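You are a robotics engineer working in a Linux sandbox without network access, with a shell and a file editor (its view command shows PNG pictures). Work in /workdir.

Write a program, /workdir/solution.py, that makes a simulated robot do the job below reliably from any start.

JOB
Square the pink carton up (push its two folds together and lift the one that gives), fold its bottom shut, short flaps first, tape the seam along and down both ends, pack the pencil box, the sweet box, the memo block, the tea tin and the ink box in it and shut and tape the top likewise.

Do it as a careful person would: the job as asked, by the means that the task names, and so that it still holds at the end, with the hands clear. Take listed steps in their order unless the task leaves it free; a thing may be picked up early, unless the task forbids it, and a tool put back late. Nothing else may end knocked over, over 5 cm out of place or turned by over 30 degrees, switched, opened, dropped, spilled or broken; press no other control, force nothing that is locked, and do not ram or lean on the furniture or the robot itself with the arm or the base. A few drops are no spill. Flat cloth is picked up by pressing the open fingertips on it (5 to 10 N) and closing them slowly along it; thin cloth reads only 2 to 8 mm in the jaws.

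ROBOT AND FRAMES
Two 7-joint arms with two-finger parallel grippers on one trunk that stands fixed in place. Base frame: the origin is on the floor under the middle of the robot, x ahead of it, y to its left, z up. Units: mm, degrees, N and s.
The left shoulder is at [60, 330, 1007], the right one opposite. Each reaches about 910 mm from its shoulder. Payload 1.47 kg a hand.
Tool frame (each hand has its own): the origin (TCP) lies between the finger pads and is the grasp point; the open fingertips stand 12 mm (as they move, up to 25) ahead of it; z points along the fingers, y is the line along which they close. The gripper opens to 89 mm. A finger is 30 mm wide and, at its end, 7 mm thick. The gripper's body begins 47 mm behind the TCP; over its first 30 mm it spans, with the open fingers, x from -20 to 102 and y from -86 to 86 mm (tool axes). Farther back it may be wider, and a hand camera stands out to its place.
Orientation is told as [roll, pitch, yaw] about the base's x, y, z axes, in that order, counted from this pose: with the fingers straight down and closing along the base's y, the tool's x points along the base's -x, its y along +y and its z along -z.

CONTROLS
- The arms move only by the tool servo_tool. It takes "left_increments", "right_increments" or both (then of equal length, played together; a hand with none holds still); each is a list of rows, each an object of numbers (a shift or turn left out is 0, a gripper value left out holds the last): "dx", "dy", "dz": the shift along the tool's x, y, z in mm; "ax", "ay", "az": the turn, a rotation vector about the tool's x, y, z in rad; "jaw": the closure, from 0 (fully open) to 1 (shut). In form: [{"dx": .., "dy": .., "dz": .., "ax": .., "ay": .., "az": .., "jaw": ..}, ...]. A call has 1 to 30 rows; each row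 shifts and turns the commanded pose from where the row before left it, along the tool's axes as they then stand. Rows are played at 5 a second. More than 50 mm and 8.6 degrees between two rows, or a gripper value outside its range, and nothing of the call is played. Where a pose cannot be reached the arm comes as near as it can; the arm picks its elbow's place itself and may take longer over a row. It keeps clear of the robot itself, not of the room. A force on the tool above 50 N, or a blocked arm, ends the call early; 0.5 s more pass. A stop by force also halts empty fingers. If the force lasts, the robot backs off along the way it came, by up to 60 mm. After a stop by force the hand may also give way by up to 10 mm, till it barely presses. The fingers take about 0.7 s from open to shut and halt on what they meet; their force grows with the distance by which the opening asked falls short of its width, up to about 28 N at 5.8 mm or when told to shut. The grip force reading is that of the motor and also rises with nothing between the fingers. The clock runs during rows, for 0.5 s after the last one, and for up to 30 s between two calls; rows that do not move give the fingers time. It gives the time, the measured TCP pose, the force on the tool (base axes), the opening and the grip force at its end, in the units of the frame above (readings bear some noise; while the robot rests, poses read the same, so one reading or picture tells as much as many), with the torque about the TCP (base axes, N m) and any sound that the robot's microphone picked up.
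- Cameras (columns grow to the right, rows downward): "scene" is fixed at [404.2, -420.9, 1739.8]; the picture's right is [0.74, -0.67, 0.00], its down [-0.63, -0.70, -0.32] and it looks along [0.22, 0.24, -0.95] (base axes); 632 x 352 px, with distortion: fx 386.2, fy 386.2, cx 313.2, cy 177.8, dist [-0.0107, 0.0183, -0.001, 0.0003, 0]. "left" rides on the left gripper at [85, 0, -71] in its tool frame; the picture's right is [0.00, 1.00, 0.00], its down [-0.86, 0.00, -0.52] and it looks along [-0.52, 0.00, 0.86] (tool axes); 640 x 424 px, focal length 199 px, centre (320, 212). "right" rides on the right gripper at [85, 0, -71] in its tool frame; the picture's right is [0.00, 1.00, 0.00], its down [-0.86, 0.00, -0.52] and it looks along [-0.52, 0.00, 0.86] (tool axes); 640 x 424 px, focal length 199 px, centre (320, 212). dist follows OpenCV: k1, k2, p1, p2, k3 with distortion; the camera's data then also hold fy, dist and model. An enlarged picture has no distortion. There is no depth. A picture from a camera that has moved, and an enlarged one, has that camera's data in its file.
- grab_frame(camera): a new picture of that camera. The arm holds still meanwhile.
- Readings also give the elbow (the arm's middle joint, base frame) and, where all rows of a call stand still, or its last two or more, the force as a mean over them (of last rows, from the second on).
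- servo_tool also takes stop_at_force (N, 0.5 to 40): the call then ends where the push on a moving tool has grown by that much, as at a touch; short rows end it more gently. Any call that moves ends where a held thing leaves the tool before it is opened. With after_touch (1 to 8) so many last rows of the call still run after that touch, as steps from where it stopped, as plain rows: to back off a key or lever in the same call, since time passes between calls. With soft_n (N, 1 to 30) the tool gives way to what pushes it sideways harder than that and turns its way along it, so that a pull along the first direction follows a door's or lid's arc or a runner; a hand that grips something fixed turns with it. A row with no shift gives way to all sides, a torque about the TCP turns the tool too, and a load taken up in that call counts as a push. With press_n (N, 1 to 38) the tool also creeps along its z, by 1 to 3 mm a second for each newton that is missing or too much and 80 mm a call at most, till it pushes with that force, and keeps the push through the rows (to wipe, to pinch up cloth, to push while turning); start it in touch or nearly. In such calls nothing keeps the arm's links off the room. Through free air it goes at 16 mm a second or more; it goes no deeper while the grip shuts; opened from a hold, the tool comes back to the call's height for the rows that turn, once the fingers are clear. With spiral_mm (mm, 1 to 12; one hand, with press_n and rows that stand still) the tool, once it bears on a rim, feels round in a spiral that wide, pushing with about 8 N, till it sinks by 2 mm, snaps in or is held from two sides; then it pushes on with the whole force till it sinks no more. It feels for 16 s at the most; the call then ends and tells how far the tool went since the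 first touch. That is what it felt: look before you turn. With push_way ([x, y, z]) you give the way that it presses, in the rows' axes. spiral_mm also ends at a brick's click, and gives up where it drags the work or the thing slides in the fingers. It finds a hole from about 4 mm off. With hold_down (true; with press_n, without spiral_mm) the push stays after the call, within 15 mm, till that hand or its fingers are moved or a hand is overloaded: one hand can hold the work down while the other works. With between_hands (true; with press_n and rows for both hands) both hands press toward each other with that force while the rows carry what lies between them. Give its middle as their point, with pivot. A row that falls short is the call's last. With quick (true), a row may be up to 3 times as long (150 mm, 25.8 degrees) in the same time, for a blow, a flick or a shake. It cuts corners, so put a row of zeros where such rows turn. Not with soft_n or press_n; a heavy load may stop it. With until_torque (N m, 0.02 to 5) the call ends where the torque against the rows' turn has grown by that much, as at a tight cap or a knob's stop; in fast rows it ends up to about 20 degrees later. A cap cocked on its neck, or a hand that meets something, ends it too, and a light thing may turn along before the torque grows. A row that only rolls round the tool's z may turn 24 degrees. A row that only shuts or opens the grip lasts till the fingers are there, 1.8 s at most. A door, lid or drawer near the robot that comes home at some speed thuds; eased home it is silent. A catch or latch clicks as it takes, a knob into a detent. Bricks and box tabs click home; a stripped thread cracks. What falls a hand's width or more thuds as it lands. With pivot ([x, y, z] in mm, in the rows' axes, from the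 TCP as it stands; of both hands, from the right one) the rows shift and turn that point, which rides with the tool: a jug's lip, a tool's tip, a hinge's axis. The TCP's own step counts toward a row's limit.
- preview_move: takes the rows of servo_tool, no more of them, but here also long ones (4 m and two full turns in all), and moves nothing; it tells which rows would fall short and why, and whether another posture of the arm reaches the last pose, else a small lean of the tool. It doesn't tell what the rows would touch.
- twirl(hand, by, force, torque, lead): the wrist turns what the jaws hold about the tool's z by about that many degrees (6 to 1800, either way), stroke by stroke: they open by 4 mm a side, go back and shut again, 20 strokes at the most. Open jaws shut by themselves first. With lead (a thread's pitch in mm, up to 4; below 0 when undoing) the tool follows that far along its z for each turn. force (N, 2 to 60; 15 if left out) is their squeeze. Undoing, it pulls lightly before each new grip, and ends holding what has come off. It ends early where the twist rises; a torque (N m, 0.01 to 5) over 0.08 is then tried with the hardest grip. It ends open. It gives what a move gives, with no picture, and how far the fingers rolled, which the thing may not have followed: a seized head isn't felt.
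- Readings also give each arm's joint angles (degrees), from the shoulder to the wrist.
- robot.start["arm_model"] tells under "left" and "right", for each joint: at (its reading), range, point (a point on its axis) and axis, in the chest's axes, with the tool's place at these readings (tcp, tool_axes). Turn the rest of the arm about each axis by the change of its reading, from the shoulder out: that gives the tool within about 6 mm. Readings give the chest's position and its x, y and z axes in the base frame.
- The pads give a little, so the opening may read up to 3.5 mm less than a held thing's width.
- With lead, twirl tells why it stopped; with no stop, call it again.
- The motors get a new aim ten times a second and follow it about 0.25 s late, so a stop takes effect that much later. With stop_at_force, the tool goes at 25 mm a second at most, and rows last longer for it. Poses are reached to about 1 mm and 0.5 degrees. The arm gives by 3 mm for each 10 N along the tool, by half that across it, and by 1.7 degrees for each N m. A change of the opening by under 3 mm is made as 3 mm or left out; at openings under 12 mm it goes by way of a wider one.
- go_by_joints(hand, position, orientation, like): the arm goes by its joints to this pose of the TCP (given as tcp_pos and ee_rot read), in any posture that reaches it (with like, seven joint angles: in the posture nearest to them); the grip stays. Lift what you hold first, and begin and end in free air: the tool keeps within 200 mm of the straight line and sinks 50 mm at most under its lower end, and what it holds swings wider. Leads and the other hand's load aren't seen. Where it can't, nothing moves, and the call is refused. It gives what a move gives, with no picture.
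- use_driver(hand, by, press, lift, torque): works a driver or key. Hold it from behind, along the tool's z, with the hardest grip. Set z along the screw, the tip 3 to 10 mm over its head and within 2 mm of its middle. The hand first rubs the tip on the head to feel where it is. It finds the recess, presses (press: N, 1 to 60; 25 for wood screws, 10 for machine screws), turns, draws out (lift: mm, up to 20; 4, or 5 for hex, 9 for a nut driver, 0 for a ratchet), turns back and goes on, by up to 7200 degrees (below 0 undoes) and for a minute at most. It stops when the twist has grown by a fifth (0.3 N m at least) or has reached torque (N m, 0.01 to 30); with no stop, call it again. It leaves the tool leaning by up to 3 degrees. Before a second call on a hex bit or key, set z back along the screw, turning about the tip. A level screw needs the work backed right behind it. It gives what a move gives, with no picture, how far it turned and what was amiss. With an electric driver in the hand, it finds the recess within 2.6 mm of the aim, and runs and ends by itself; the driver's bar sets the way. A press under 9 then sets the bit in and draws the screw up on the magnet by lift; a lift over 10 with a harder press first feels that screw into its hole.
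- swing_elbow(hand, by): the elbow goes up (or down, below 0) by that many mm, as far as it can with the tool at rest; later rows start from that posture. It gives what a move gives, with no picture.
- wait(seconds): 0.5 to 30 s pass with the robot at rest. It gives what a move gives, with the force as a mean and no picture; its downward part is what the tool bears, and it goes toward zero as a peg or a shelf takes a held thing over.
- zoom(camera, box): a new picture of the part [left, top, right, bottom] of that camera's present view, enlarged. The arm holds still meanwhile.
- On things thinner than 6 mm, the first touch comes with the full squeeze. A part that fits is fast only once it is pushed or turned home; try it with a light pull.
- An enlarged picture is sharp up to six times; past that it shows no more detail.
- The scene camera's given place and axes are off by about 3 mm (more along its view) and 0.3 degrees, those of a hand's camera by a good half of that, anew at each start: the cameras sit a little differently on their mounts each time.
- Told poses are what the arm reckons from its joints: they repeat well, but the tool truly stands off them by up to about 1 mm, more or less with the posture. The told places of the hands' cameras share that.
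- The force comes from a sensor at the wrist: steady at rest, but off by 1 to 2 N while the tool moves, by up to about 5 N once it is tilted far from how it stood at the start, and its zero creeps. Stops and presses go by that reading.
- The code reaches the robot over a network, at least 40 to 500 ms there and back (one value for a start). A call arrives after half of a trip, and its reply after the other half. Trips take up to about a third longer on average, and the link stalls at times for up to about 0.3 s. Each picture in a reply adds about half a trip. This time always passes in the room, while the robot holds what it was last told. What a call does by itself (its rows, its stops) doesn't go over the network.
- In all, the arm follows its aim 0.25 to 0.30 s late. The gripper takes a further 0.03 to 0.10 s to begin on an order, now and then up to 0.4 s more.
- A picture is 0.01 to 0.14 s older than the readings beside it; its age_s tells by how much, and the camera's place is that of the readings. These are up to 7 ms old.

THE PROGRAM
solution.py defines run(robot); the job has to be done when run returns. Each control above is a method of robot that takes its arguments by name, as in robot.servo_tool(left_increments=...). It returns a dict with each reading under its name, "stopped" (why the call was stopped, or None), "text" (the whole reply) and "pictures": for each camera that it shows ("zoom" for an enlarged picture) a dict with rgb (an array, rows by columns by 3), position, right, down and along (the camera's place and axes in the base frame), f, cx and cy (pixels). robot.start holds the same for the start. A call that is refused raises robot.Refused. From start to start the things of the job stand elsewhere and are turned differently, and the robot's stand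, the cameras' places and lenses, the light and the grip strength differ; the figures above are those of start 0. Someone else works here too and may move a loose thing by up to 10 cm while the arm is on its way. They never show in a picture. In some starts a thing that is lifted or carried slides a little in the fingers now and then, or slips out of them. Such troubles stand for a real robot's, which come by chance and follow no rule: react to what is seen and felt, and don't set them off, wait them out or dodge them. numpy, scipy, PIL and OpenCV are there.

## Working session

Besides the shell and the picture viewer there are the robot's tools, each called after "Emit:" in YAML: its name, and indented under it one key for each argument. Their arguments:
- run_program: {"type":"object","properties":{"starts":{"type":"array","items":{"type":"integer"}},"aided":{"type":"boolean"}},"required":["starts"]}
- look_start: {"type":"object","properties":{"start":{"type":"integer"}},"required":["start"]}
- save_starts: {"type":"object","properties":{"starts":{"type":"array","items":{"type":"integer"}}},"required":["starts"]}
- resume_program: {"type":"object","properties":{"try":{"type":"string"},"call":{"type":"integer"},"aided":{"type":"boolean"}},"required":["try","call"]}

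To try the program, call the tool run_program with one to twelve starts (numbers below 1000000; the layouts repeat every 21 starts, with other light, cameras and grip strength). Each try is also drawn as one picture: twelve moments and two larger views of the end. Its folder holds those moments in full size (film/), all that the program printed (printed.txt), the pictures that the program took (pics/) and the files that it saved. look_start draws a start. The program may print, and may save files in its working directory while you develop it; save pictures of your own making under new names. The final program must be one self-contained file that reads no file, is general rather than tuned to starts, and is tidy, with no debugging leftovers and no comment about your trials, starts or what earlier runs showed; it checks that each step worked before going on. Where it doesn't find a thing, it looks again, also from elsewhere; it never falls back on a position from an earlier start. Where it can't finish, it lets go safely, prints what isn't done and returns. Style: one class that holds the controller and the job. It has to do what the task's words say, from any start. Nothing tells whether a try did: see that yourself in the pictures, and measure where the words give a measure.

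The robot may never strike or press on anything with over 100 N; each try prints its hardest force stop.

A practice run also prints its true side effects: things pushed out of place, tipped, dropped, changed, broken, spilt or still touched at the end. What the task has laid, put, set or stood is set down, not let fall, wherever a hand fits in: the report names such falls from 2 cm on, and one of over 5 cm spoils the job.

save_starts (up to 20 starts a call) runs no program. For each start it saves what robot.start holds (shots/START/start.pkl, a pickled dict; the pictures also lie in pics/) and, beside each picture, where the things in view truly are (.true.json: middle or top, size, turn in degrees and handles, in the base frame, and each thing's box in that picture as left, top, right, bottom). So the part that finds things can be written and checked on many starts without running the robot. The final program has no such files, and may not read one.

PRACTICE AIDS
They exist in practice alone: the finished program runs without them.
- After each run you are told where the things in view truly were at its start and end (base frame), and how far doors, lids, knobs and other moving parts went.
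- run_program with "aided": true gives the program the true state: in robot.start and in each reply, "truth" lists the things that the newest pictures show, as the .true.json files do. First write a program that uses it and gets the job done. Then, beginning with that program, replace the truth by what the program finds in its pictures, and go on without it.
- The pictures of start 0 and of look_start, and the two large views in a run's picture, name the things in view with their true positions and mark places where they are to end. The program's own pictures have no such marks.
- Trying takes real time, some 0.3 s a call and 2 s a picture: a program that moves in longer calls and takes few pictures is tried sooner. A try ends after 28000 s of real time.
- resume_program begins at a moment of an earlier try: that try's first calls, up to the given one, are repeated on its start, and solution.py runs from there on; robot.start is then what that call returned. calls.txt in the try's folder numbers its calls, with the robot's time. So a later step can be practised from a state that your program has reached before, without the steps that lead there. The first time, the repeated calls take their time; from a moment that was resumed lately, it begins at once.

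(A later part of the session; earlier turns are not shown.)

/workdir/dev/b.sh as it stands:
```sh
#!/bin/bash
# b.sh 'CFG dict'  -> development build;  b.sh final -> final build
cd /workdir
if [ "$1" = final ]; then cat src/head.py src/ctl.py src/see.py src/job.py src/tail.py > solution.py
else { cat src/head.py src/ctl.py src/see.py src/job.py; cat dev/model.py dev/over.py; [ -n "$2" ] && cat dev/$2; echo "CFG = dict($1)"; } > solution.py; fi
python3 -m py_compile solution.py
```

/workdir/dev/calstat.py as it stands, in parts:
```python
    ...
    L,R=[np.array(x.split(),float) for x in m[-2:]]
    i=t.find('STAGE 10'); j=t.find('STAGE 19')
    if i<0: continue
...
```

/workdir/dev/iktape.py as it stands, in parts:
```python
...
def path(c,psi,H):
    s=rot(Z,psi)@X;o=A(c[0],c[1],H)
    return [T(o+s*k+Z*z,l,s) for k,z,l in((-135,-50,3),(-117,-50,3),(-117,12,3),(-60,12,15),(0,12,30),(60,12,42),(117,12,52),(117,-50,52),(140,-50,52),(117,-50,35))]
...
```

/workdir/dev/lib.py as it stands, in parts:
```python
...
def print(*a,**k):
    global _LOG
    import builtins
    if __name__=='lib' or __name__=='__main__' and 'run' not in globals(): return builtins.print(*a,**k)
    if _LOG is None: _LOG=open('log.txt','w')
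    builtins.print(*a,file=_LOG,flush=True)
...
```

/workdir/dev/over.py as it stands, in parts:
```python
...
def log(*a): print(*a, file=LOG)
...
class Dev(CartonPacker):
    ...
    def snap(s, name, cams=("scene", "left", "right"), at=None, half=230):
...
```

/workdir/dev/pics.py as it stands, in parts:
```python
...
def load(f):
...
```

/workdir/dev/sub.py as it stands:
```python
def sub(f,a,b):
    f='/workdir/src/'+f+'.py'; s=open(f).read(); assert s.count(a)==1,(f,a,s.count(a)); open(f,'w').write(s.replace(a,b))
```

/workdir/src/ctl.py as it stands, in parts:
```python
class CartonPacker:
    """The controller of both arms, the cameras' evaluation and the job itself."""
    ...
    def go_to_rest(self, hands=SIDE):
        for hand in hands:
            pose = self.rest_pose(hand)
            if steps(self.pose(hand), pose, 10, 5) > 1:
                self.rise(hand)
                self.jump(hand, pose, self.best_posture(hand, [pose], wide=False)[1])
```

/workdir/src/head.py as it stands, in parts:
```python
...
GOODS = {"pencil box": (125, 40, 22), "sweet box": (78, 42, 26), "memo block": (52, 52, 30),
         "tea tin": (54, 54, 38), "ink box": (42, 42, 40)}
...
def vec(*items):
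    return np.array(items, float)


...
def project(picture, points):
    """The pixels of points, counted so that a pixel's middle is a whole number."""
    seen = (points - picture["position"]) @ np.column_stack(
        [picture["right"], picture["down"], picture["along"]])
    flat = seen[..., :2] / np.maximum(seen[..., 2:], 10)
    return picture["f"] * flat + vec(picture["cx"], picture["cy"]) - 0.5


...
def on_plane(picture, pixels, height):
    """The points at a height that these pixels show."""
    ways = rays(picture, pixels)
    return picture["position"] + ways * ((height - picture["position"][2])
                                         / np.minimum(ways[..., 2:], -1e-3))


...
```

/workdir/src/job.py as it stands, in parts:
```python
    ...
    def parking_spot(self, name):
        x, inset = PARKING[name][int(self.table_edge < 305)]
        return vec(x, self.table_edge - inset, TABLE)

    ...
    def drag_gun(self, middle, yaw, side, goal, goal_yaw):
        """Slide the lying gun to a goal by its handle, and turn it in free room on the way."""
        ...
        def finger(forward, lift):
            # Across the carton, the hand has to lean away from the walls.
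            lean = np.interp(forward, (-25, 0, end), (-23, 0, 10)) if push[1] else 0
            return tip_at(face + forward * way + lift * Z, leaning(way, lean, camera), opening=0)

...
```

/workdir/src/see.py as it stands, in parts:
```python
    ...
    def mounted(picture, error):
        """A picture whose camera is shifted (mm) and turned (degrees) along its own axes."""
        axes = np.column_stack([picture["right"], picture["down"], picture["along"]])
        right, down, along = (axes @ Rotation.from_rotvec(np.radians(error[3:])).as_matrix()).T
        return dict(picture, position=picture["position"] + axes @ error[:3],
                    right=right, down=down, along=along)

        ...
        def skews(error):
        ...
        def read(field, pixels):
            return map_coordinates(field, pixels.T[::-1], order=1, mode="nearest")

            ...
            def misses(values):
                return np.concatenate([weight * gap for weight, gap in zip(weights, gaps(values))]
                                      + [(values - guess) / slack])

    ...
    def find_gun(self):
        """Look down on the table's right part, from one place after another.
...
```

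```bash
cd /workdir; python3 - <<'EOF'
import sys; sys.path.insert(0,'dev')
from sub import sub
sub('see','''    def mount_error(self, pictures):
        """The error of a mount under which the rays to the same spots meet best."""
''','''    @staticmethod
    def fingertips(pictures):
        """The slopes of the sight lines to the inner side and the end of each dark, open finger."""
        brightest = np.max([picture["rgb"].max(axis=2) for picture in pictures], axis=0)
        lens, corners = pictures[0], []
        for left in (130, 390):
            part = cv2.resize(brightest[300:, left:left + 120], None, fx=4, fy=4)
            dark = cv2.threshold(part, 0, 1, cv2.THRESH_BINARY_INV | cv2.THRESH_OTSU)[1]
            x, y, width, _, _ = max(cv2.connectedComponentsWithStats(dark)[2][1:] / 4, key=lambda box: box[4])
            corners.append((left + x + width * (left < lens["cx"]), 300 + y))
        return (corners - vec(lens["cx"], lens["cy"])) / lens["f"]

    def mount_error(self, pictures):
        """The error of a mount under which the rays to the same spots meet, and those to the fingers hit."""
''')
sub('see','''        error, usual = np.zeros(6), vec(2, 2, 3, 0.25, 0.25, 0.25)
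        if pairs:
            for limit in (1.0, 0.3):
                sound = np.abs(skews(error)) < limit
                error = least_squares(lambda error: np.r_[skews(error)[sound] / (limit / 3), error / usual],
                                      error, loss="soft_l1").x
        return error
''','''        def misses(error):
            tips = (FINGERTIPS - error[:3]) @ Rotation.from_rotvec(np.radians(error[3:])).as_matrix()
            slopes = np.diagonal(tips / tips[..., 2:], axis1=1, axis2=2)
            return np.r_[skews(error)[sound] / (limit / 3), (slopes - seen).ravel() / TIPSIG,
                         error / (2, 2, 3, 0.25, 0.25, 0.25)]

        error, seen = np.zeros(6), self.fingertips(pictures)
        for limit in (1.0, 0.3) if pairs else ():
            sound = np.abs(skews(error)) < limit
            error = least_squares(misses, error, loss="soft_l1").x
        return error
''')
sub('head','''TABLE = 740.0
''','''# In a hand camera's axes: the innermost and the topmost point of each open finger.
FINGERTIPS = np.array([[[44.35 * side, 44, 119.8], [49 * side, 18.25, 107]] for side in (-1, 1)])
TIPSIG = 0.001
TABLE = 740.0
''')
EOF
cat > dev/calg.py <<'EOF'
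import sys,pickle,numpy as np,cv2,glob,re
src=''.join(open(f'/workdir/src/{n}.py').read() for n in ('head','ctl','see','job'))
exec(src)
self=CartonPacker.__new__(CartonPacker)
out={};seen=set()
for f in sorted(glob.glob('/workdir/runs/*/log.txt'))[::-1]:
    d=f[:-8]; c=sorted(glob.glob(d+'/cal[0-9]*.pkl')); n=d.split('start')[-1]; t=open(f).read()
    m=re.findall(r'mount \[(.*?)\]',t)
    if len(c)!=2 or n in seen or int(d.split('/')[-1][:3])<49: continue
    seen.add(n)
    out[d]=[(np.array(m[h].split(),float),self.mount_error(pickle.load(open(c[h],'rb')))) for h in (0,1)]
pickle.dump(out,open('/workdir/dev/calg.pkl','wb'))
D=np.array([[n-o for o,n in v] for v in out.values()]); N=np.array([[n for o,n in v] for v in out.values()])
print(len(D)); print('diff',D.mean(0).round(2),D.std(0).round(2)); print('new',N.mean(0).round(2),N.std(0).round(2))
print([np.round(v,2) for k,v in out.items() if '1024' in k])
EOF
time python3 dev/calg.py; sed -n 215,344p src/see.py
```

```text
50
diff [[-0.29  0.7   0.62  0.04  0.02  0.01]
 [-0.89  0.23 -0.2   0.02  0.06  0.02]] [[0.93 1.23 0.97 0.1  0.06 0.05]
 [1.03 1.13 1.17 0.09 0.07 0.07]]
new [[ 0.01  0.16 -0.63  0.04  0.01  0.05]
 [-0.29 -0.05 -0.05  0.04  0.08 -0.02]] [[0.86 0.98 1.89 0.12 0.14 0.12]
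 [1.02 1.05 2.26 0.1  0.11 0.11]]
[array([[[-0.55, -4.87, -6.19, -0.07,  0.11, -0.25],
        [-1.68,  0.06, -4.44,  0.28,  0.31, -0.11]],

       [[ 1.67,  2.04,  2.67, -0.15,  0.03, -0.09],
        [-1.11,  2.03,  0.17, -0.11,  0.19, -0.02]]])]
        return values, np.average(agree, weights=weight) if weight.sum() > 12 else 0.0

    def find_table_edge(self):
        """The first sharp step in colour, going left over the table, that runs all along it."""
        xs, ys = np.arange(520, 860, 4.0), np.arange(180, 640, 2.0)
        grid = np.stack(np.broadcast_arrays(xs[:, None], ys, TABLE), axis=-1)
        for camera in ("left", "scene"):
            picture = self.view(camera, grid[::20, ::20], 10)
            pixels = project(picture, grid).astype(np.float32)
            rgb = cv2.remap(np.log(picture["rgb"].astype(np.float32) + 8), pixels[..., 0],
                            pixels[..., 1], cv2.INTER_LINEAR, borderMode=cv2.BORDER_REPLICATE)
            step = np.percentile(np.abs(rgb[:, 4:] - rgb[:, :-4]).sum(axis=2), 35, axis=0)
            found = np.flatnonzero(step > 0.25)
            if found.size:
                self.table_edge = ys[2 + found[0] + np.argmax(step[found[0]:found[0] + 6])]
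                return
        raise RuntimeError("the table's left edge was not seen")

    def good_panels(self, name, size):
        round_ = name == "tea tin" and size[0] == size[1]
        return solid(circle(size[0] / 2) if round_ else oblong(*size[:2]), size[2])

    def good_outlines(self, picture, name):
        """The convex outlines in a picture that have a good's colour and about its size."""
        mask = self.coloured(picture, name)
        if name == "sweet box":
            # White also shows on the labels of the others.
            others = [outline for other in GOODS if other != name
                      for outline in self.good_outlines(picture, other)]
            mask &= self.distances(self.filled(picture, others)) > 2
        rows, columns = mask.shape
        pixel = self.scale(picture, picture["floor"][rows // 2, columns // 2])
        length, width, _ = GOODS[name]
        detail = np.abs(picture["light"] - cv2.GaussianBlur(picture["light"], (0, 0), 2.5))
        patches = []
        for outline in self.blobs(mask, (3 if name == "sweet box" else 2) / pixel, 5 / pixel)[:25]:
            hull = cv2.convexHull(outline)[:, 0]
            points = on_plane(picture, hull, TABLE + 15)
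            middle = (points.min(axis=0) + points.max(axis=0)) / 2
            if 470 < middle[0] < 1000 and -500 < middle[1] < self.table_edge + 15:
                patches.append((cv2.contourArea(np.float32(points[:, :2])), middle, hull))
        patches.sort(key=lambda patch: -patch[0])
        outlines = []
        while patches:
            # A label may cut the colour into pieces.
            area, middle, _ = patches[0]
            near = [patch[0] >= 0.1 * area and np.linalg.norm(patch[1] - middle) < 0.8 * length
                    for patch in patches]
            hull = cv2.convexHull(np.vstack([patch[2] for patch in compress(patches, near)]))[:, 0]
            patches = [patch for patch, taken in zip(patches, near) if not taken]
            area = cv2.contourArea(np.float32(on_plane(picture, hull, TABLE + 15)[:, :2]))
            whole = (hull > 0).all() and (hull < (columns - 1, rows - 1)).all()
            if whole and 0.45 < area / (length * width) < 4.5:
                # A bleached patch without print is only sunlight on the table.
                depth = self.distances(self.filled(picture, [hull]))
                core = depth < 0.4 * depth.min()
                if np.median(picture["rgb"][core, 0]) < 248 or np.percentile(detail[core], 90) > 0.02:
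                    outlines.append(hull)
        return outlines

    def find_good(self, picture, name, rough=False):
        """Fit a good, lying on its base or on its side, in a picture; True if it is there.

        A `rough` picture only overrules what is known if the good has clearly moved.
        """
        length, width, height = GOODS[name]
        best = 0.6, None, None
        for outline in self.good_outlines(picture, name)[:4]:
            if self.on_carton(picture, outline):
                continue
            sights = [(picture, self.filled(picture, [outline]), 1.0)]
            (x, y), sides, yaw = cv2.minAreaRect(
                np.float32(on_plane(picture, outline, TABLE + height / 2)[:, :2]))
            yaw += 90 * (sides[0] < sides[1])
            turns = (0, 30, 60) if length == width and name != "tea tin" else (0,)
            # An unlikely place or side has to fit all the better.
            astray = 0.3 * (np.linalg.norm(self.goods[name][0] - (x, y, TABLE)) > 140
                            if name in self.goods else x > 915)
            options = [((length, width, height), turn, astray) for turn in turns]
            options += [((length, height, width), turn, astray + 0.15 + 0.1 * rough) for turn in (0, 90)]
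            for size, turn, doubt in options:
                if best[0] > 1 - doubt:
                    break
                panels = self.good_panels(name, size)
                values, agree = self.fit(sights, lambda values: placed(panels, *values),
                                         (x, y, yaw + turn), 100)
                if agree - doubt > best[0]:
                    best = agree - doubt, values, size
        _, values, size = best
        if size is None:
            return False
        centre = vec(*values[:2], TABLE)
        if not (rough and name in self.goods and np.linalg.norm(centre - self.goods[name][0]) < 12):
            self.goods[name], self.size[name] = (centre, values[2]), size
        return True

    def box_tops(self, picture, size):
        """Where a picture shows four straight edges round a patterned top of this size.

        Gives (score, place on the table, yaw) for each such spot.
        """
        middle = on_plane(picture, vec(*picture["light"].shape[::-1]) / 2, TABLE + size[2])
        cell = max(1.0, self.scale(picture, middle))
        span = cell * np.arange(-150, 151)
        light = cv2.GaussianBlur(np.log(picture["rgb"].astype(np.float32) + 25), (0, 0), 0.7)

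        def blur(field, down, across):
            return cv2.GaussianBlur(field, (0, 0), sigmaX=across / cell, sigmaY=down / cell)

        for yaw in range(0, 90, 3):
            grid = middle + span[:, None, None] * heading(yaw) + span[:, None] * heading(yaw + 90)
            plan = cv2.remap(light, np.float32(project(picture, grid)), None, cv2.INTER_LINEAR,
                             borderMode=cv2.BORDER_REPLICATE)
            # The difference of two blurs keeps sharp edges and drops the soft ones of shadows.
            bands = [np.subtract(*(blur(plan, *np.roll((width * cell, 4.5), axis)) for width in (1, 2.5)))
                     for axis in (0, 1)]
            edges = [np.linalg.norm(np.gradient(bands[axis], axis=axis), axis=2) for axis in (0, 1)]
            busy = blur(sum(edges), 8, 8)
            edges = [edge / (edge + 0.005 + busy / 4) for edge in edges]
            for turn, sides in ((0, size[:2]), (90, size[1::-1])):
                counts = np.round(vec(*sides) / cell).astype(int)
                runs = [np.roll(uniform_filter1d(edges[axis], counts[1 - axis], 1 - axis), shift, axis)
                        for axis in (0, 1) for shift in counts[axis] // 2 - np.array([0, counts[axis]])]
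                score = (0.7 * np.mean(runs, axis=0) + 0.3 * np.min(runs, axis=0)) * busy / (busy + 0.01)
                peaks = (score > 0.4) & (score == cv2.dilate(score, np.ones((15, 15))))
                yield from ((value, point - size[2] * Z, yaw + turn)
                            for value, point in zip(score[peaks], grid[peaks]))

    def examine(self, pictures, name, least=0.55):
        """Find a good in close views; a pale box by its edges first, as light may take its colour."""
real	0m46.295s
user	0m59.015s
sys	0m5.112s
```

```bash
cd /workdir; cat > dev/calh.py <<'EOF'
import sys,pickle,numpy as np,cv2,glob,re,os
src=''.join(open(f'/workdir/src/{n}.py').read() for n in ('head','ctl','see','job'))
exec(src)
out=pickle.load(open('/workdir/dev/calg.pkl','rb'))
def shift(cam,old,new,pt):
    c2=CartonPacker.mounted(CartonPacker.mounted(cam,-old),new)
    return (on_plane(c2,project(cam,pt),pt[2])-pt)[:2]
G=[];B=[]
for d,ms in out.items():
    t=open(d+'/log.txt').read(); g=[];b=[]
    for tag,x,y,ex,ey in re.findall(r'(v\d+_sight_good_l) \w+\[(\d+), (-?\d+)\]\S* e\[(-?\d+), (-?\d+)\]',t):
        if not os.path.exists(f'{d}/{tag}.pkl'): continue
        cam=pickle.load(open(f'{d}/{tag}.pkl','rb'))['cam']; e=vec(ex,ey)
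        if abs(e).max()<9: g.append([*e,*(e+shift(cam,*ms[0],vec(x,y,770)))])
    for k,x,y,ex,ey in re.findall(r'v(\d+)_look_at_box_r \[(\d+), (-?\d+)\].*? e\[(-?\d+), (-?\d+)\]',t[max(0,t.find('STAGE 10')) if 'STAGE 10' in t else -1:]):
        try: cams=[pickle.load(open(f'{d}/v{int(k)-1+h:03d}_look_at_box_{"lr"[h]}.pkl','rb'))['cam'] for h in (0,1)]
        except Exception: continue
        e=vec(ex,ey)
        if abs(e).max()<9: b.append([*e,*(e+np.mean([shift(cams[h],*ms[h],vec(x,y,840)) for h in (0,1)],axis=0))])
    if g: G.append(np.mean(g,0))
    if b: B.append(np.mean(b,0))
for A in (G,B):
    A=np.array(A); print(len(A),A.mean(0).round(2),A.std(0).round(2),abs(A).max(0).round(1))
EOF
python3 dev/calh.py
```

```text
50 [-0.03  0.04 -0.41  0.17] [0.69 0.73 0.44 0.56] [2.2 2.  1.5 1.5]
44 [ 1.19 -0.29  1.33 -0.86] [0.97 1.12 0.91 0.93] [3.2 4.8 3.6 2.4]
```

```bash
cd /workdir; sed -n 205,312p src/job.py; awk '($1>=112 && $1<=118) || ($1>=176 && $1<=186) || ($1>=346 && $1<=378)' runs/077_start1024/joints.txt | sed 's/, /,/g' | grep -v "back_off\|let_go"
```

```text
        """A last glance from above; fresh measurements overrule it if it objects time and again."""
        self.require(self.attempt > 3 or self.still_there(), "the carton is not where it was seen")

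    def close_in(self, **ways):
        """Go the last stretch to the carton by feel, and make sure that nobody has moved it."""
        touched = self.move(**ways, step=15, touch=8)
        self.require(not touched, "a hand met the carton too early")
        self.confirm_carton()

    def bring_flat_carton(self):
        """Slide the flat carton to the working place."""
        def fingers(point, yaw):
            return tip_at(point + 105 * heading(yaw) + 9 * Z, tool_axes(-Z, heading(yaw + 90)),
                          opening=OPEN)

        for _ in range(6):
            self.go_to_rest()
            self.find_flat()
            if np.linalg.norm(self.centre - FLAT_SPOT) < 20 and abs(self.yaw + 90) < 7:
                return self.look_at_tube(2)
            self.drag("right", fingers(self.centre, self.yaw), fingers(FLAT_SPOT, -90), OPEN)
        raise RuntimeError("the flat carton could not be brought within reach")

    def fold_pose(self, angle, squeeze, lift, across=0.0):
        """The right fingers at the right fold of the carton, when that is open by `angle`."""
        along = heading(self.yaw)
        point = (self.centre + along * (RIGHT_FOLD - squeeze - 150 * (1 - cos(angle)))
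                 + Z * (lift + 150 * (sin(angle) - sin(2))) + across * np.cross(Z, along))
        return tip_at(point, tool_axes(-Z, along), -16, 44)

    def push_folds(self, height):
        """Push the two folds together, and lift the right one from that height over the table."""
        along, right = heading(self.yaw), self.fold_pose

        def left(squeeze, lift, lean=2):
            point = self.centre + along * (LEFT_FOLD + squeeze) + Z * (lift + 32 * (sin(lean) - sin(2)))
            return tip_at(point, leaning(along, lean, -along), -16, 44)

        self.move(left=[left(-30, 200) + (44,), left(-12, 70), left(-12, 25)],
                  right=[right(2, -30, 200) + (44,), right(2, -12, 70), right(2, -12, 25)])
        self.close_in(left=left(-12, 8), right=right(2, -12, 8))
        self.require(self.move(left=left(-12, -6), step=1.5, touch=2), "the table was not felt")
        low = self.pose("left")[0][2] - left(0, 0)[0][2] + 0.8
        self.require(self.move(right=right(2, -12, -6), step=1.5, touch=2), "the table was not felt")
        high = self.pose("right")[0][2] - right(2, 0, 0)[0][2] + height
        plan = ((2, -8), (2, 8), (4, 12), (4, 26), (7, 25), (10, 22), (15, 16), (22, 11), (32, 8))
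        self.move(left=[left(squeeze, low) for _, squeeze in plan],
                  right=[right(angle, squeeze, high - max(0, angle - 15) / 6)
                         for angle, squeeze in plan], step=4)
        if abs(self.force("left") @ along) < 14:
            # The fold has given way.
            plan = ((45, 4, 2), (55, 3, 2), (66, 2, 10), (77, 2, 18), (87, 2, 24))
            lefts = [left(squeeze + 1, low, lean) for _, squeeze, lean in plan]
            rights = [right(angle, squeeze, high - 3 - angle / 22) for angle, squeeze, _ in plan]
            self.move(left=lefts, right=rights, step=6)
            self.wait(7)
            self.move(left=lefts[::-1] + [left(0, low)] * 2,
                      right=[right(angle, squeeze, high - 6) for angle, squeeze in
                             ((82, 0), (77, 0), (66, 0), (55, 0), (45, -2), (35, -5), (25, -12))],
                      step=8)
            self.angle = 31.0
        self.move(left=[left(-14, low + 2), left(-20, 200)],
                  right=[right(25, -25, high), right(25, -35, 160)], step=20)

    def open_tube(self):
        if self.is_flat():
            self.bring_flat_carton()
            self.push_folds((7.5, 9.5, 6.0)[self.attempt % 3])
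            self.look_at_tube(self.angle)
        self.require(not self.is_flat(), "the carton did not open")

    def square_up(self):
        """Pin the lowest flap and bend the carton well past square, so that it stays square."""
        along = heading(self.yaw)
        across = np.cross(Z, along)
        pinning = leaning(across, 65, Z)

        def pin(back, lift):
            return tip_at(self.centre + 20 * along - back * across + lift * Z, pinning, -16, 35)

        def wall(angle):
            point = (self.centre + along * (105 + 133 * cos(angle)) - 20 * across
                     + Z * (1.5 + 133 * sin(angle)))
            return tip_at(point, tool_axes(-Z, along), -16, 44)

        def fold(angle, squeeze=0, lift=-14):
            return self.fold_pose(angle, squeeze, lift, -20)

        entry = [(self.centre - 190 * along - 230 * across + 260 * Z, pinning), pin(215, 110),
                 pin(180, 35), pin(170, 14), pin(112, 11)]
        self.prepare("left", entry)
        self.move(left=[entry[0] + (35,)] + entry[1:3], right=[fold(20, -25, 150) + (44,), fold(20, -20, 60)])
        self.close_in(left=entry[3:], right=[fold(20, -18, 35), fold(20, -14)])
        self.require(self.move(left=pin(112, -8), step=3, touch=4), "the flap was not felt")
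        self.move(left=raised(self.pose("left"), -14))
        self.move(right=[fold(angle) for angle in range(20, 86, 5)]
                  + [wall(angle) for angle in range(95, 136, 5)], step=10)
        self.wait(8)
        self.move(right=[wall(angle) for angle in range(130, 89, -10)]
                  + [fold(angle, -3) for angle in (80, 70, 60)] + [fold(60, -30, 127)], step=15)
        self.move(left=[pin(112, 13), pin(200, 30), entry[1], entry[0]], step=25)
        self.look_at_tube(90)
        self.require(self.angle > 70, "the carton does not stay square")

    # ---------------------------------------------------------- turning it over

    def roll_over(self, start, goal, ways, half, rolls, swing):
        """Clamp the carton between both hands and roll it about the line between them.
112 watch:891 [2,15,-8,82,40,88,81] [-2,17,-11,79,40,93,76] [610,221,1110] [610,-279,1109]
116 prepare:427 [-12,-12,-22,113,27,99,57] [-2,17,-11,79,40,93,76] [401,420,1090] [610,-279,1109]
117 prepare:428 [-161,83,132,169,-69,28,24] [-2,17,-11,79,40,93,76] [400,420,1090] [610,-279,1109]
118 square_up:1390 [-159,84,135,173,-76,29,35] [2,16,-12,84,31,86,77] [400,385,1077] [609,-286,1071]
179 prepare:427 [-12,-12,-21,113,28,100,57] [-3,17,-8,79,39,93,77] [400,418,1091] [609,-274,1110]
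180 prepare:428 [52,-72,-28,157,101,-49,-119] [-3,17,-8,79,39,93,77] [400,420,1090] [609,-274,1110]
181 square_up:1390 [69,50,4,117,78,-65,-15] [11,21,-9,107,4,53,90] [435,-44,801] [607,-302,870]
182 close_in:1304 [65,57,0,108,72,-59,-16] [11,28,-8,110,6,43,90] [503,-44,777] [607,-296,796]
184 square_up:1392 [65,58,0,108,72,-60,-15] [11,28,-8,110,6,43,90] [502,-44,767] [607,-296,796]
185 square_up:1393 [65,60,-1,106,72,-61,-15] [11,28,-8,110,6,43,90] [502,-44,766] [606,-296,796]
186 square_up:1394 [65,60,-1,106,72,-61,-15] [24,25,-6,96,3,60,107] [502,-44,766] [607,-140,897]
346 roll_over:1433 [-48,48,64,86,22,77,-71] [-60,74,89,80,-10,86,-54] [607,168,1017] [607,-263,1018]
347 watch:891 [-37,18,43,84,26,80,90] [-58,28,63,80,13,85,91] [608,201,1109] [609,-297,1110]
351 prepare:427 [-64,-12,24,112,33,104,50] [-58,28,63,80,13,85,91] [401,420,1090] [609,-297,1109]
365 go_to_rest:443 [-3,-25,-9,120,-4,84,79] [-61,26,66,66,14,100,95] [400,420,1090] [570,-331,1205]
366 go_to_rest:443 [-3,-25,-9,120,-4,84,79] [-5,-25,-8,120,-3,84,78] [400,420,1090] [400,-420,1090]
367 watch:891 [3,14,-6,83,40,86,83] [-5,18,-10,78,40,95,76] [609,204,1110] [609,-296,1111]
371 prepare:427 [-12,-12,-21,113,28,99,57] [-5,18,-10,78,40,95,76] [402,419,1090] [609,-296,1111]
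372 prepare:428 [-139,77,110,140,6,62,-145] [-5,18,-10,78,40,95,76] [400,420,1090] [609,-296,1111]
373 prepare:427 [-139,77,110,140,6,62,-145] [-14,-12,-20,113,28,99,57] [400,420,1090] [401,-420,1088]
374 prepare:428 [-139,77,110,140,6,62,-145] [-139,77,110,140,6,61,-144] [400,420,1090] [401,-420,1090]
375 roll_over:1424 [-74,82,79,138,-2,1,-156] [-88,82,79,136,-6,14,-156] [584,156,898] [580,-248,897]
376 close_in:1304 [-61,89,73,134,-6,-10,-158] [-77,88,72,136,-12,2,-155] [585,86,847] [580,-178,847]
378 roll_over:1427 [-56,89,74,133,-6,-14,-157] [-72,88,72,136,-13,-3,-154] [588,60,848] [582,-151,847]
```

```bash
cd /workdir; for r in 058 059 065 067 068 077; do cat runs/${r}_*/log.txt; done | grep -oE "^[0-9]+ t[0-9]+ [a-z_]+.*OOR.*|^REFUSED.*" | sed -E 's/^[0-9]+ t[0-9]+ ([a-z_]+):[0-9]+.*\| (left|right) OOR[^(]*\(row [0-9]+: ([^;]*);.*/\1 \2 \3/; s/:[0-9]+//' | cut -c1-110 | sort | uniq -c | sort -rn | head -30; ls -d runs/0{58,59,65,67}_* | wc -l; for d in runs/0{65,67}_*; do grep square_up $d/joints.txt | head -1 | sed 's/, /,/g' | cut -d' ' -f3; done | tr '\n' ' '
```

```text
     37 back_off right the arm is stretched
     31 back_off left the arm is stretched
     17 back_off right joint 6 at its end (1 is at the shoulder)
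     14 prepare left the arm would meet the robot's body
     10 return_gun right joint 6 at its end (1 is at the shoulder)
      8 pick left the arm is stretched
      3 square_up left the arm would meet the robot's body
      2 back_off left the arm would meet the robot's body
      2 REFUSED prepare go_by_joints it found no way there; nothing moved
      1 run_tape right joint 2, 7 at its end (1 is at the shoulder)
      1 prepare right joint 1, 6 at its end (1 is at the shoulder)
      1 back_off left joint 7 at its end (1 is at the shoulder)
45
[60,52,14,116,72,-70,-17] [64,52,9,115,75,-68,-17] [64,52,10,115,76,-68,-17] [69,51,4,116,78,-64,-16] [-53,-65,107,129,-67,4,149] [-78,-67,142,92,129,-41,-45] [-90,-30,150,128,-101,43,157] [70,52,5,112,80,-65,-18] [-77,-67,142,93,128,-41,-43] [-90,-33,150,124,-98,42,155] [69,52,5,113,79,-65,-18] [56,53,18,116,71,-74,-18] [63,51,11,116,75,-69,-17] [-88,-32,148,127,-97,42,155] [53,54,22,114,70,-76,-20] [-56,-64,109,126,-65,6,145] [69,51,5,115,78,-65,-16] [-87,-33,148,125,-95,42,154] [55,53,19,114,71,-74,-20] [-88,-32,150,125,-94,44,154] [69,54,6,108,81,-65,-21] [59,53,16,112,75,-72,-20] 
```

```bash
cd /workdir; for d in runs/0{58,59,65,67,77}_*; do grep -E "^     k" $d/log.txt | awk -v n=$(basename $d) '{k=substr($1,2)+0; if ($3=="lean55") {s=s" "k":"substr($4,2)} else if (s!="") {print n, s; s=""}} END {if (s!="") print n,s}'; done | cut -c1-170 | awk 'NR%4==0'; echo; for d in runs/0{58,59,65,67}_*; do sed 's/, /,/g' $d/joints.txt | awk '{split($3,a,","); split($4,b,","); if (a[4]>160||b[4]>160) print $2, a[4], b[4]}' | sed 's/:[0-9]*//' | tr '\n' ';'; done | cut -c1-1500
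```

```text
058_start25  96:7.4 96:8.4 98:8.3 100:8.7 102:8.9 104:8.8 106:6.4 108:2.8 110:0.7 120:2.4 120:4.1 120:5.1 120:5.4 120:6.3 120:5.9 120:5.9 120:6.6 120:6.8
058_start29  96:8.5 96:8.2 98:8.5 100:4.5 102:1.8 120:3.0 120:4.8 120:6.0 120:6.5 120:5.6 120:6.3 120:6.3 120:6.5
058_start32  96:8.4 96:8.1 98:8.4 100:8.3 102:7.4 104:5.8 106:0.6 120:3.0 120:4.8 120:5.4 120:5.9 120:6.3 120:6.6 120:6.4 120:6.5
058_start40  96:8.3 96:8.1 98:7.6 100:9.0 102:4.9 104:3.9 106:0.8 120:2.6 120:3.4 120:4.0 120:5.7 120:6.2 120:6.5 120:6.4 120:5.6 120:6.7 120:5.9
059_start43  96:7.7 96:7.9 98:7.7 100:8.1 102:8.2 104:7.5 106:4.9 108:2.3 120:2.4 120:4.2 120:5.2 120:6.1 120:6.0 120:6.6 120:5.1 120:6.1 120:5.9
059_start54  96:8.7 96:7.6 98:7.6 100:8.0 102:8.2 104:5.5 106:3.1 108:-0.2 120:2.3 120:6.6 120:4.1 120:5.4 120:6.7 120:5.9 120:6.7 120:6.4 120:6.3
059_start56  96:7.8 96:8.4 98:8.4 100:8.3 102:9.4 104:5.2 106:4.1 108:1.3 120:3.4 120:4.1 120:5.9 120:6.1 120:5.8 120:6.0 120:6.2 120:6.4 120:6.5
059_start58  96:8.7 96:7.6 98:7.6 100:7.9 102:8.0 104:8.6 106:5.3 108:4.6 110:2.0 120:1.8 120:3.2 120:4.4 120:5.4 120:6.4 120:5.3 120:6.6 120:6.7 120:6.5 120:6.2
059_start65  96:8.1 96:7.8 98:7.8 100:7.8 102:7.9 104:9.2 106:6.4 108:5.6 110:1.3 120:2.3 120:3.5 120:4.6 120:5.7 120:6.2 120:5.9 120:6.9 120:5.8 120:6.4
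065_start106  96:7.7 96:8.0 98:7.9 100:7.7 102:8.7 104:5.6 106:2.8 108:0.7 120:1.5 120:5.8 120:11.5 120:2.1 120:3.9 120:5.2 120:5.8 120:6.2 120:5.8 120:6.4 120:6.1
065_start112  96:9.0 96:8.1 98:7.9 100:8.3 102:7.6 104:7.4 106:8.6 108:5.8 110:2.9 112:-0.1 120:2.6 120:4.7 120:4.0 120:5.5 120:5.2 120:5.9 120:6.3 120:5.8 120:6.6
065_start23  96:8.2 96:8.2 98:8.1 100:8.2 102:7.7 104:8.8 106:5.6 108:3.4 110:0.8 120:2.6 120:4.4 120:6.1 120:12.5 120:7.2 120:13.4 120:0.3 120:1.6 120:4.2 120:4.7 120:5.
065_start76  96:8.3 96:8.5 98:8.1 100:8.2 102:8.1 104:5.5 106:3.8 108:1.1 120:1.7 120:6.0 120:5.2 120:4.6 120:6.4 120:6.1 120:6.8 120:7.1
065_start91  96:8.2 96:8.3 98:7.5 100:7.3 102:7.4 104:7.4 106:7.5 108:6.8 110:3.8 112:1.3 120:2.7 120:4.0 120:5.2 120:5.0 120:6.0 120:6.3 120:6.0 120:6.3 120:6.0
067_start113  96:7.4 96:8.1 98:7.3 100:7.6 102:7.2 104:7.7 106:5.5 108:5.3 110:1.1 120:2.4 120:3.3 120:5.3 120:6.1 120:5.6 120:6.4 120:5.5 120:6.3 120:6.2
067_start116  96:9.1 96:7.8 98:7.6 100:7.4 102:7.3 104:7.2 106:7.4 108:4.5 110:2.6 112:0.4 120:0.9 120:4.3 120:4.2 120:4.5 120:5.5 120:6.5 120:5.8 120:6.5 120:5.9 120:6.2
067_start119  96:9.2 96:7.6 98:7.3 100:7.6 102:7.2 104:7.7 106:5.6 108:3.4 110:1.3 120:2.0 120:3.9 120:5.4 120:5.4 120:6.2 120:5.5 120:5.4 120:6.4 120:6.4
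067_start64  96:6.9 96:8.5 98:7.0 100:7.1 102:0.4 120:2.2 120:3.5 120:5.1 120:5.7 120:6.3 120:5.9 120:5.6 120:6.5 120:6.8
067_start91  96:9.8 96:6.7 98:6.9 100:6.4 102:6.8 104:7.1 106:5.8 108:4.5 110:1.9 120:2.2 120:4.9 120:4.1 120:4.6 120:5.8 120:6.3 120:5.6 120:6.7 120:6.1
077_start1024  96:7.7 96:7.6 98:7.8 100:7.4 102:7.9 104:6.9 106:6.2 108:-0.2 120:3.0 120:4.2 120:5.0 120:5.9 120:5.6 120:6.4 120:6.2 120:6.4 120:6.0

square_up 162 90;prepare 170 78;square_up 167 89;prepare 176 89;press_roller 72 161;press_roller 72 161;press_roller 72 161;press_roller 72 161;press_roller 72 161;square_up 161 90;prepare 170 78;square_up 167 90;prepare 176 90;prepare 171 79;square_up 168 89;prepare 176 89;square_up 162 90;prepare 170 77;square_up 166 91;prepare 176 91;prepare 170 78;square_up 166 88;prepare 169 88;square_up 162 90;prepare 169 79;square_up 168 90;prepare 175 90;prepare 170 78;square_up 166 88;prepare 168 88;prepare 171 79;square_up 166 88;prepare 176 88;square_up 162 90;prepare 170 77;square_up 166 89;prepare 175 89;prepare 171 77;square_up 166 88;prepare 175 88;press_roller 71 161;press_roller 71 161;press_roller 71 161;square_up 161 91;press_roller 72 161;press_roller 72 161;square_up 161 91;press_roller 73 161;press_roller 73 161;press_roller 73 161;press_roller 73 161;square_up 162 91;press_roller 74 161;press_roller 74 161;press_roller 74 161;press_roller 74 161;press_roller 74 161;press_roller 74 161;press_roller 74 161;press_roller 74 161;press_roller 74 161;press_roller 74 161;press_roller 74 161;press_roller 74 161;press_roller 74 162;press_roller 74 162;press_roller 74 162;press_roller 74 162;press_roller 75 162;press_roller 75 162;square_up 162 89;square_up 161 89;square_up 161 90;square_up 162 89;square_up 165 91;prepare 170 78;square_up 167 91;prepare 176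 91;press_roller 73 161;press_roller 73 161;press_roller 73 161;press_roller 73 161;press_roller 73 161;press_roller 73 161;pr
```

```bash
cd /workdir; cat dev/s2.py dev/s3.py dev/s4.py; sed -n '/def gun_parts/,/def tape_runs/p' src/see.py; awk '$1>=560 && $1<=640 {printf "%s:%.1f%s ", $1,$2-p,substr($4,1,1)} {p=$2} END {print ""}' runs/073_start1033/calls.txt
```

```text
def resumed(centre, yaw, edge, packed=0, flaps=(1, -44, 1, -46)):
    def setup(d):
        d.centre, d.yaw, d.table_edge, d.angle = vec(*centre, TABLE), yaw, edge, 90
        d.packed = list(GOODS)[:packed]
        d.goods = {name: (d.parking_spot(name), 0.0) for name in GOODS}
        d.look_at_box(ON_BOTTOM, 0, -SPLAY)
    return setup

def drop(d):
    d.table_edge = 448; d.angle = 90; d.centre, d.yaw = vec(633, -49, TABLE), -17
    d.goods = {name: (d.parking_spot(name), 0.0) for name in GOODS}
    d.gun_home = vec(647, -492, TABLE), -19.0
    d.jaws("right", 60); d.wait(2)
    d.empty_hands()
    d.look_at_box(ON_FLAPS, 90, 53)

def flipped(d):
    d.table_edge = 500; d.angle = 90; d.centre, d.yaw = vec(633, -43, TABLE), -17
    d.mount["left"], d.mount["right"] = vec(0.91, 0.19, -2.88, 0.12, 0.14, 0.06), vec(-0.43, -0.81, 1.26, 0.03, 0.19, -0.11)
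    d.goods = {name: (d.parking_spot(name), 0.0) for name in GOODS}
    d.gun_home = vec(598, -475, TABLE), 4.0
    d.empty_hands()
    d.look_at_box(ON_FLAPS, 90, 53)

def flip2(d):
    flipped(d)
    d.roll_over(d.centre + ON_FLAPS * Z, vec(590, -10, TABLE + ON_FLAPS), (d.yaw + 90, 64), HALF_WIDE + 1.5, (-40, -40), ON_FLAPS + 24)
    d.centre, d.yaw = vec(590, -10, TABLE), -26
    m, y, s = d.find_gun()
    d.drag_gun(m, y, s, GUN_SPOT - 130 * heading(68), 68); m, y, s = d.find_gun()
    d.turn_gun_over(m, y)
    d.gun_home = vec(640, -600, TABLE), 4.0
    d.empty_hands()
    d.look_at_box(ON_FLAPS, 90, 53)

def pivot(d):
    flipped(d)
    for x, z in ((-30, 0), (-46, 0), (-46, 12)):
        m, y, s = d.find_gun(); way = heading(y)
        end = m + x * way + (GUN_HEIGHT + z) * Z; axes = tool_axes(-Z, way)
        d.prepare("right", [(end + 100 * Z, axes), (end, axes), (end + 300 * Z + 60 * way, axes)])
        d.move(right=[(end + 100 * Z, axes, 55), (end + 35 * Z, axes)]); d.move(right=(end, axes), step=5); d.jaws("right", 0)
        for h, f in ((60, 7), (150, 40), (230, 110), (300, 110)):
            d.move(right=(end + h * Z + f * way * 0.5, axes), step=12); d.wait(1)
            d.robot.grab_frame(camera="scene"); t = d.truth["blue tape gun"]
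            log("   x", x, z, "h", h, np.round(d.state["right_torque"], 2), np.round(d.force("right"), 1), "tilt", t["tilt"], r0(t["handles"][0] - d.pose("right")[0]), d.opening("right"))
        d.snap("hang", at=end + 200 * Z)
        d.move(right=[(end + 150 * Z + 20 * way, axes), (end + 2 * Z, axes)], step=10); d.jaws("right", 55); d.move(right=(end + 100 * Z, axes))

def slip(row):
    def setup(d):
        d.table_edge = 395; d.angle = 90; d.centre, d.yaw = vec(636, -48, TABLE), -18
        d.mount["left"], d.mount["right"] = vec(-0.1, -0.35, 0.45, -0.11, -0.12, 0.09), vec(1.2, 1.41, 1.47, 0.02, -0.03, -0.04)
        d.goods = {name: (d.parking_spot(name), 0.0) for name in GOODS}
        d.gun_home = vec(642, -572, TABLE), 5.0
        way, rows, last = d.gun_swing(*d.gun_home), [], d.aim["right"]
        for goal in way:
            n = steps(last, goal, 22, 7); rows += [between(last, goal, k / n) for k in range(1, n + 1)]; last = goal
        log("rows", len(rows), r0(rows[row][0]))
        d.move(right=rows[:row] + [rows[row] + (40,)], step=23, turn=7.5); d.wait(2)
        d.snap("fell", at=vec(680, -350, 780), half=300); log(d.truth["blue tape gun"])
        d.empty_hands()
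        d.look_at_box(ON_FLAPS, 90, 53)
    return setup
    def gun_parts(self, picture):
        """The blue patches that may be the gun's hub, with its side, and its handle, with its yaw."""
        hubs, handles = [], []
        for outline in self.blobs(self.coloured(picture, "tape gun"), 3, 5)[:8]:
            points = on_plane(picture, outline[:, 0], TABLE + GUN_HEIGHT + 20)
            (x, y), sides, yaw = cv2.minAreaRect(np.float32(points[:, :2]))
            if 35 < max(sides) < 95 and not 30 < min(sides) < 55:
                hubs.append((vec(x, y, TABLE), outline, 1 if min(sides) > 30 else -1))
            elif 12 < min(sides) < 48 and 95 < max(sides) < 160:
                handles.append((vec(x, y, TABLE), outline, yaw + 90 * (sides[0] < sides[1])))
        return hubs, handles

    def gun_seen(self, picture):
        """The lying tape gun, by its two blue parts; or None.

        Gives the middle of its handle, its yaw, and 1 if its roll lies on top, else -1.
        """
        for (hub, round_outline, side), (handle, long_outline, _) in product(*self.gun_parts(picture)):
            if side > 0:
                parts = circle(HUB_RADIUS) + HUB, oblong(126, 17.5) + vec(7, -1, -15)
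                reach, askew = 127, 12
            else:
                # The side plate hides most of the hub and a part of the handle.
                parts = circle(HUB_RADIUS)[14:23] + HUB * (1, -1, 1), oblong(108, 17.5) + vec(-2, 1, -23)
                reach, askew = 142, -21
            if abs(np.linalg.norm(hub - handle) - reach) < 20:
                panels = np.concatenate([solid(parts[0], 0.5), solid(parts[1], 30)]) + GUN_HEIGHT * Z
                sights = [(picture, self.filled(picture, [round_outline, long_outline]), 1.0)]
                values, agree = self.fit(sights, lambda values: placed(panels, *values),
                                         (*handle[:2], bearing(hub - handle) - askew), 100)
                if agree > 0.6:
                    return vec(*values[:2], TABLE), values[2], side
        return None

    def standing_gun(self, pictures):
        """A tape gun that stands on its edge, by its handle, which rises toward the head; or None."""
        handles = [(picture, *handle) for picture in pictures for handle in self.gun_parts(picture)[1]]
        sights = [(picture, self.filled(picture, [outline]), 1.0) for picture, _, outline, _ in handles]
        frame = turned(Y, -21) @ turned(X, -90)
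        panels = solid(oblong(126, 17.5) + vec(7, -1, -15), 30) @ frame.T + 32 * Z
        fits = [self.fit(sights, lambda values: placed(panels, *values), (*middle[:2], yaw + turn), 100)
                for _, middle, _, yaw in handles[:2] for turn in (0, 180)]
        values, agree = max(fits, key=lambda fit: fit[1], default=(None, 0))
        return (vec(*values[:2], TABLE), values[2], 0) if agree > 0.5 else None

    def find_gun(self):
        """Look down on the table's right part, from one place after another.

        Gives the middle of the gun's handle, its yaw, and its side: 0 if it stands on its edge.
        """
        pictures = []
        for x, y in ((560, -560), (560, -330), (540, -720), (640, -450), (560, -100)):
            pose = vec(x, y, TABLE + 300), leaning(X, GUN_SLANT, X)
            self.prepare("right", [pose])
            self.move(right=pose + (OPEN,), step=45)
            for camera in ("right", "scene"):
                pictures.append(self.view(camera, vec(720, y, TABLE) + oblong(520, 640)))
                if found := self.gun_seen(pictures[-1]):
                    return found
        found = self.standing_gun(pictures[::2])
        self.require(found, "the tape gun was not found")
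        return found

    def sight_gun(self, middle, yaw):
        found = self.gun_seen(self.view("right", middle + np.outer((-60, 180), heading(yaw)), 140))
        return found[:2] if found and found[2] > 0 else None

    def sight_grip(self):
        """Where the right hand holds the gun: along it, over its middle plane, and the slant."""
        position, axes = self.pose("right")

        def hub(values):
            point, slant = self.gun_grip(np.eye(3), values[3] * Y, values[:3])
            return position + (solid(circle(HUB_RADIUS) + HUB, 0.5) - point) @ slant @ axes.T

        expected = vec(*self.grip + self.grip_error, 0)
        picture = self.view("right", hub(expected), 70)
        outlines = self.blobs(self.coloured(picture, "tape gun"), 3, 5)[:1]
        for droop in (0, 20, -15):
            values, agree = self.fit([(picture, self.filled(picture, outlines), 3.0)], hub,
                                     expected + droop * vec(0, 0.8, 1, 0), 20)
            if agree > 0.7 and abs(values[3]) < 8:
                return values[:3]
        return None

    def tape_runs(self, picture, start, end, across):
560:1.2s 561:2.6s 562:1.2s 563:3.2s 564:0.1z 565:6.3s 566:1.1s 567:1.2s 568:2.0s 569:2.2s 570:1.0s 571:1.2s 572:2.0s 573:3.4s 574:1.8s 575:0.3z 576:2.8s 577:2.9s 578:3.4s 579:1.6s 580:2.4s 581:0.1z 582:3.3s 583:2.8s 584:1.0s 585:2.3s 586:2.2s 587:0.1z 588:2.4s 589:2.6s 590:1.0s 591:1.7s 592:2.0s 593:0.0z 594:2.6s 595:2.6s 596:1.0s 597:1.6s 598:2.6s 599:0.1z 600:3.1s 601:2.7s 602:1.0s 603:1.7s 604:2.8s 605:0.2z 606:3.2s 607:2.7s 608:1.1s 609:1.8s 610:2.1s 611:0.1z 612:2.1s 613:5.6g 614:2.6s 615:2.7s 616:1.0s 617:1.6s 618:2.1s 619:0.1z 620:2.6s 621:2.8s 622:1.0s 623:1.6s 624:1.0s 625:1.2s 626:1.2s 627:1.0s 628:1.0s 629:1.2s 630:1.4s 631:2.0s 632:2.6s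 633:0.1z 634:3.3s 635:2.6s 636:1.0s 637:1.6s 638:2.2s 639:0.0z 640:2.5s 
```

```bash
cd /workdir; grep -m1 "edge" runs/077_start1033/log.txt | cut -c1-60; python3 - <<'EOF'
import sys; sys.path.insert(0,'dev')
from sub import sub
sub('head','TIPSIG = 0.001\n','')
sub('see','/ TIPSIG,','/ 0.001,')
sub('head','"sweet box": ((-25, 30, 7.5)','"sweet box": ((-25, 28, 7.5)')
EOF
cat > dev/s8.py <<'EOF'

def edge_gun(d):
    d.table_edge = 352; d.angle = 90; d.centre, d.yaw = vec(636, -41, TABLE), -19
    d.mount["right"] = vec(-0.8, -2, 1.3, 0.04, -0.04, 0)
    d.goods = {name: (d.parking_spot(name), 0.0) for name in GOODS}
    m, y, s = d.find_gun()
    d.drag_gun(m, y, s, vec(493, -435, TABLE), -13)
    d.gun_home = m, y
    m2, y2, s = d.find_gun(); log(d.truth["blue tape gun"])
    old = d.jaws
    def jaws(hand, opening):
        d.snap("jaw", at=m2, half=200); return old(hand, opening)
    d.jaws = jaws
    d.drag_gun(m2, y2, s, m, y)
    d.jaws = old
    d.find_gun()
    d.go_to_rest()
EOF
dev/b.sh '**{"from":30}, to=30, call=177, setup=edge_gun' s8.py
```

```text
  > v007_survey_goods_s edge 352.0 pen[815, 47]132 e[0, 0]0 
```

Emit:
resume_program:
  try: "077_start1033"
  call: 177
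  aided: true

```text
start 1033: the program ran to its end; ended at 434 s after 27 calls; force stops 0; side effects: none; picture: runs/078_start1033/film.png
truly, at the start (base frame, mm): pink carton middle [612.0, -244.0, 742.0], turned -73.0 degrees; pencil box middle [815.0, 47.0, 751.0], turned 132.0 degrees; pink carton inside top [569.0, -257.0, 818.0], turned -73.0 degrees; sweet box middle [548.0, -63.0, 753.0], turned 64.0 degrees; memo block middle [565.0, 42.0, 755.0], turned -56.0 degrees; tea tin middle [656.0, -22.0, 759.0], turned 12.0 degrees; ink box middle [602.0, 139.0, 760.0], turned 81.0 degrees; pink carton left bottom flap middle [522.0, -239.0, 748.0], turned to 0.0 degrees (shut 90.0, open 0.0); pink carton front bottom flap middle [527.0, -269.0, 742.0], turned to 0.0 degrees (shut 90.0, open 0.0); pink carton left wall middle [603.0, -215.0, 748.0], turned to 2.0 degrees (shut 90.0, open 0.0); pink carton back bottom flap middle [570.0, -413.0, 751.0], turned to 0.0 degrees (shut 90.0, open 0.0); pink carton back wall middle [655.0, -387.0, 751.0], turned to 178.0 degrees (shut 90.0, open 0.0); pink carton left top flap middle [685.0, -191.0, 748.0], turned to 0.0 degrees (shut 90.0, open 0.0); pink carton front top flap middle [697.0, -218.0, 742.0], turned to 0.0 degrees (shut 90.0, open 0.0)
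truly, at the end (base frame, mm): pink carton middle [612.0, -115.0, 866.0], turned -18.0 degrees; pencil box middle [726.0, 306.0, 751.0], turned 180.0 degrees; pink carton inside top [635.0, -42.0, 911.0], turned -18.0 degrees; sweet box middle [549.0, 306.0, 753.0], turned 0.0 degrees; memo block middle [628.0, 307.0, 755.0], turned -90.0 degrees; tea tin middle [715.0, 220.0, 759.0], turned -9.0 degrees; ink box middle [559.0, 221.0, 760.0], turned 90.0 degrees; pink carton back bottom flap middle [651.0, 3.0, 941.0], turned to 51.2 degrees (shut 90.0, open 0.0); pink carton front bottom flap middle [621.0, -86.0, 941.0], turned to 51.3 degrees (shut 90.0, open 0.0); pink carton left bottom flap middle [570.0, -21.0, 915.0], turned to 87.4 degrees (shut 90.0, open 0.0); pink carton back wall middle [660.0, 31.0, 866.0], turned to 90.5 degrees (shut 90.0, open 0.0); pink carton left wall middle [534.0, -9.0, 866.0], turned to 89.5 degrees (shut 90.0, open 0.0); pink carton right bottom flap middle [702.0, -63.0, 909.0], turned to 96.7 degrees (shut 90.0, open 0.0); pink carton right wall middle [738.0, -75.0, 866.0], turned to 89.5 degrees (shut 90.0, open 0.0); pink carton front top flap middle [612.0, -115.0, 778.0], turned to -0.0 degrees (shut 90.0, open 0.0); pink carton back top flap middle [660.0, 30.0, 778.0], turned to 1.0 degrees (shut 90.0, open 0.0)
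truly, parts that move: pink carton left bottom flap turns from 90 (shut) to 0 (open) degrees: 0 at the start, 0 to 142.7 on the way, 87.4 at the end; pink carton front bottom flap turns from 90 (shut) to 0 (open) degrees: 0 at the start, 0 to 90.3 on the way, 51.3 at the end; pink carton left wall turns from 90 (shut) to 0 (open) degrees: 2 at the start, 2 to 135 on the way, 89.5 at the end; pink carton back bottom flap turns from 90 (shut) to 0 (open) degrees: 0 at the start, 0 to 90.3 on the way, 51.2 at the end; pink carton back wall turns from 90 (shut) to 0 (open) degrees: 178 at the start, 45 to 178 on the way, 90.5 at the end; pink carton left top flap turns from 90 (shut) to 0 (open) degrees: 0 at the start, 0 to 0 on the way, 0 at the end; pink carton front top flap turns from 90 (shut) to 0 (open) degrees: 0 at the start, -0.1 to 0.6 on the way, -0 at the end; pink carton back top flap turns from 90 (shut) to 0 (open) degrees: 0 at the start, 0 to 1 on the way, 1 at the end
```

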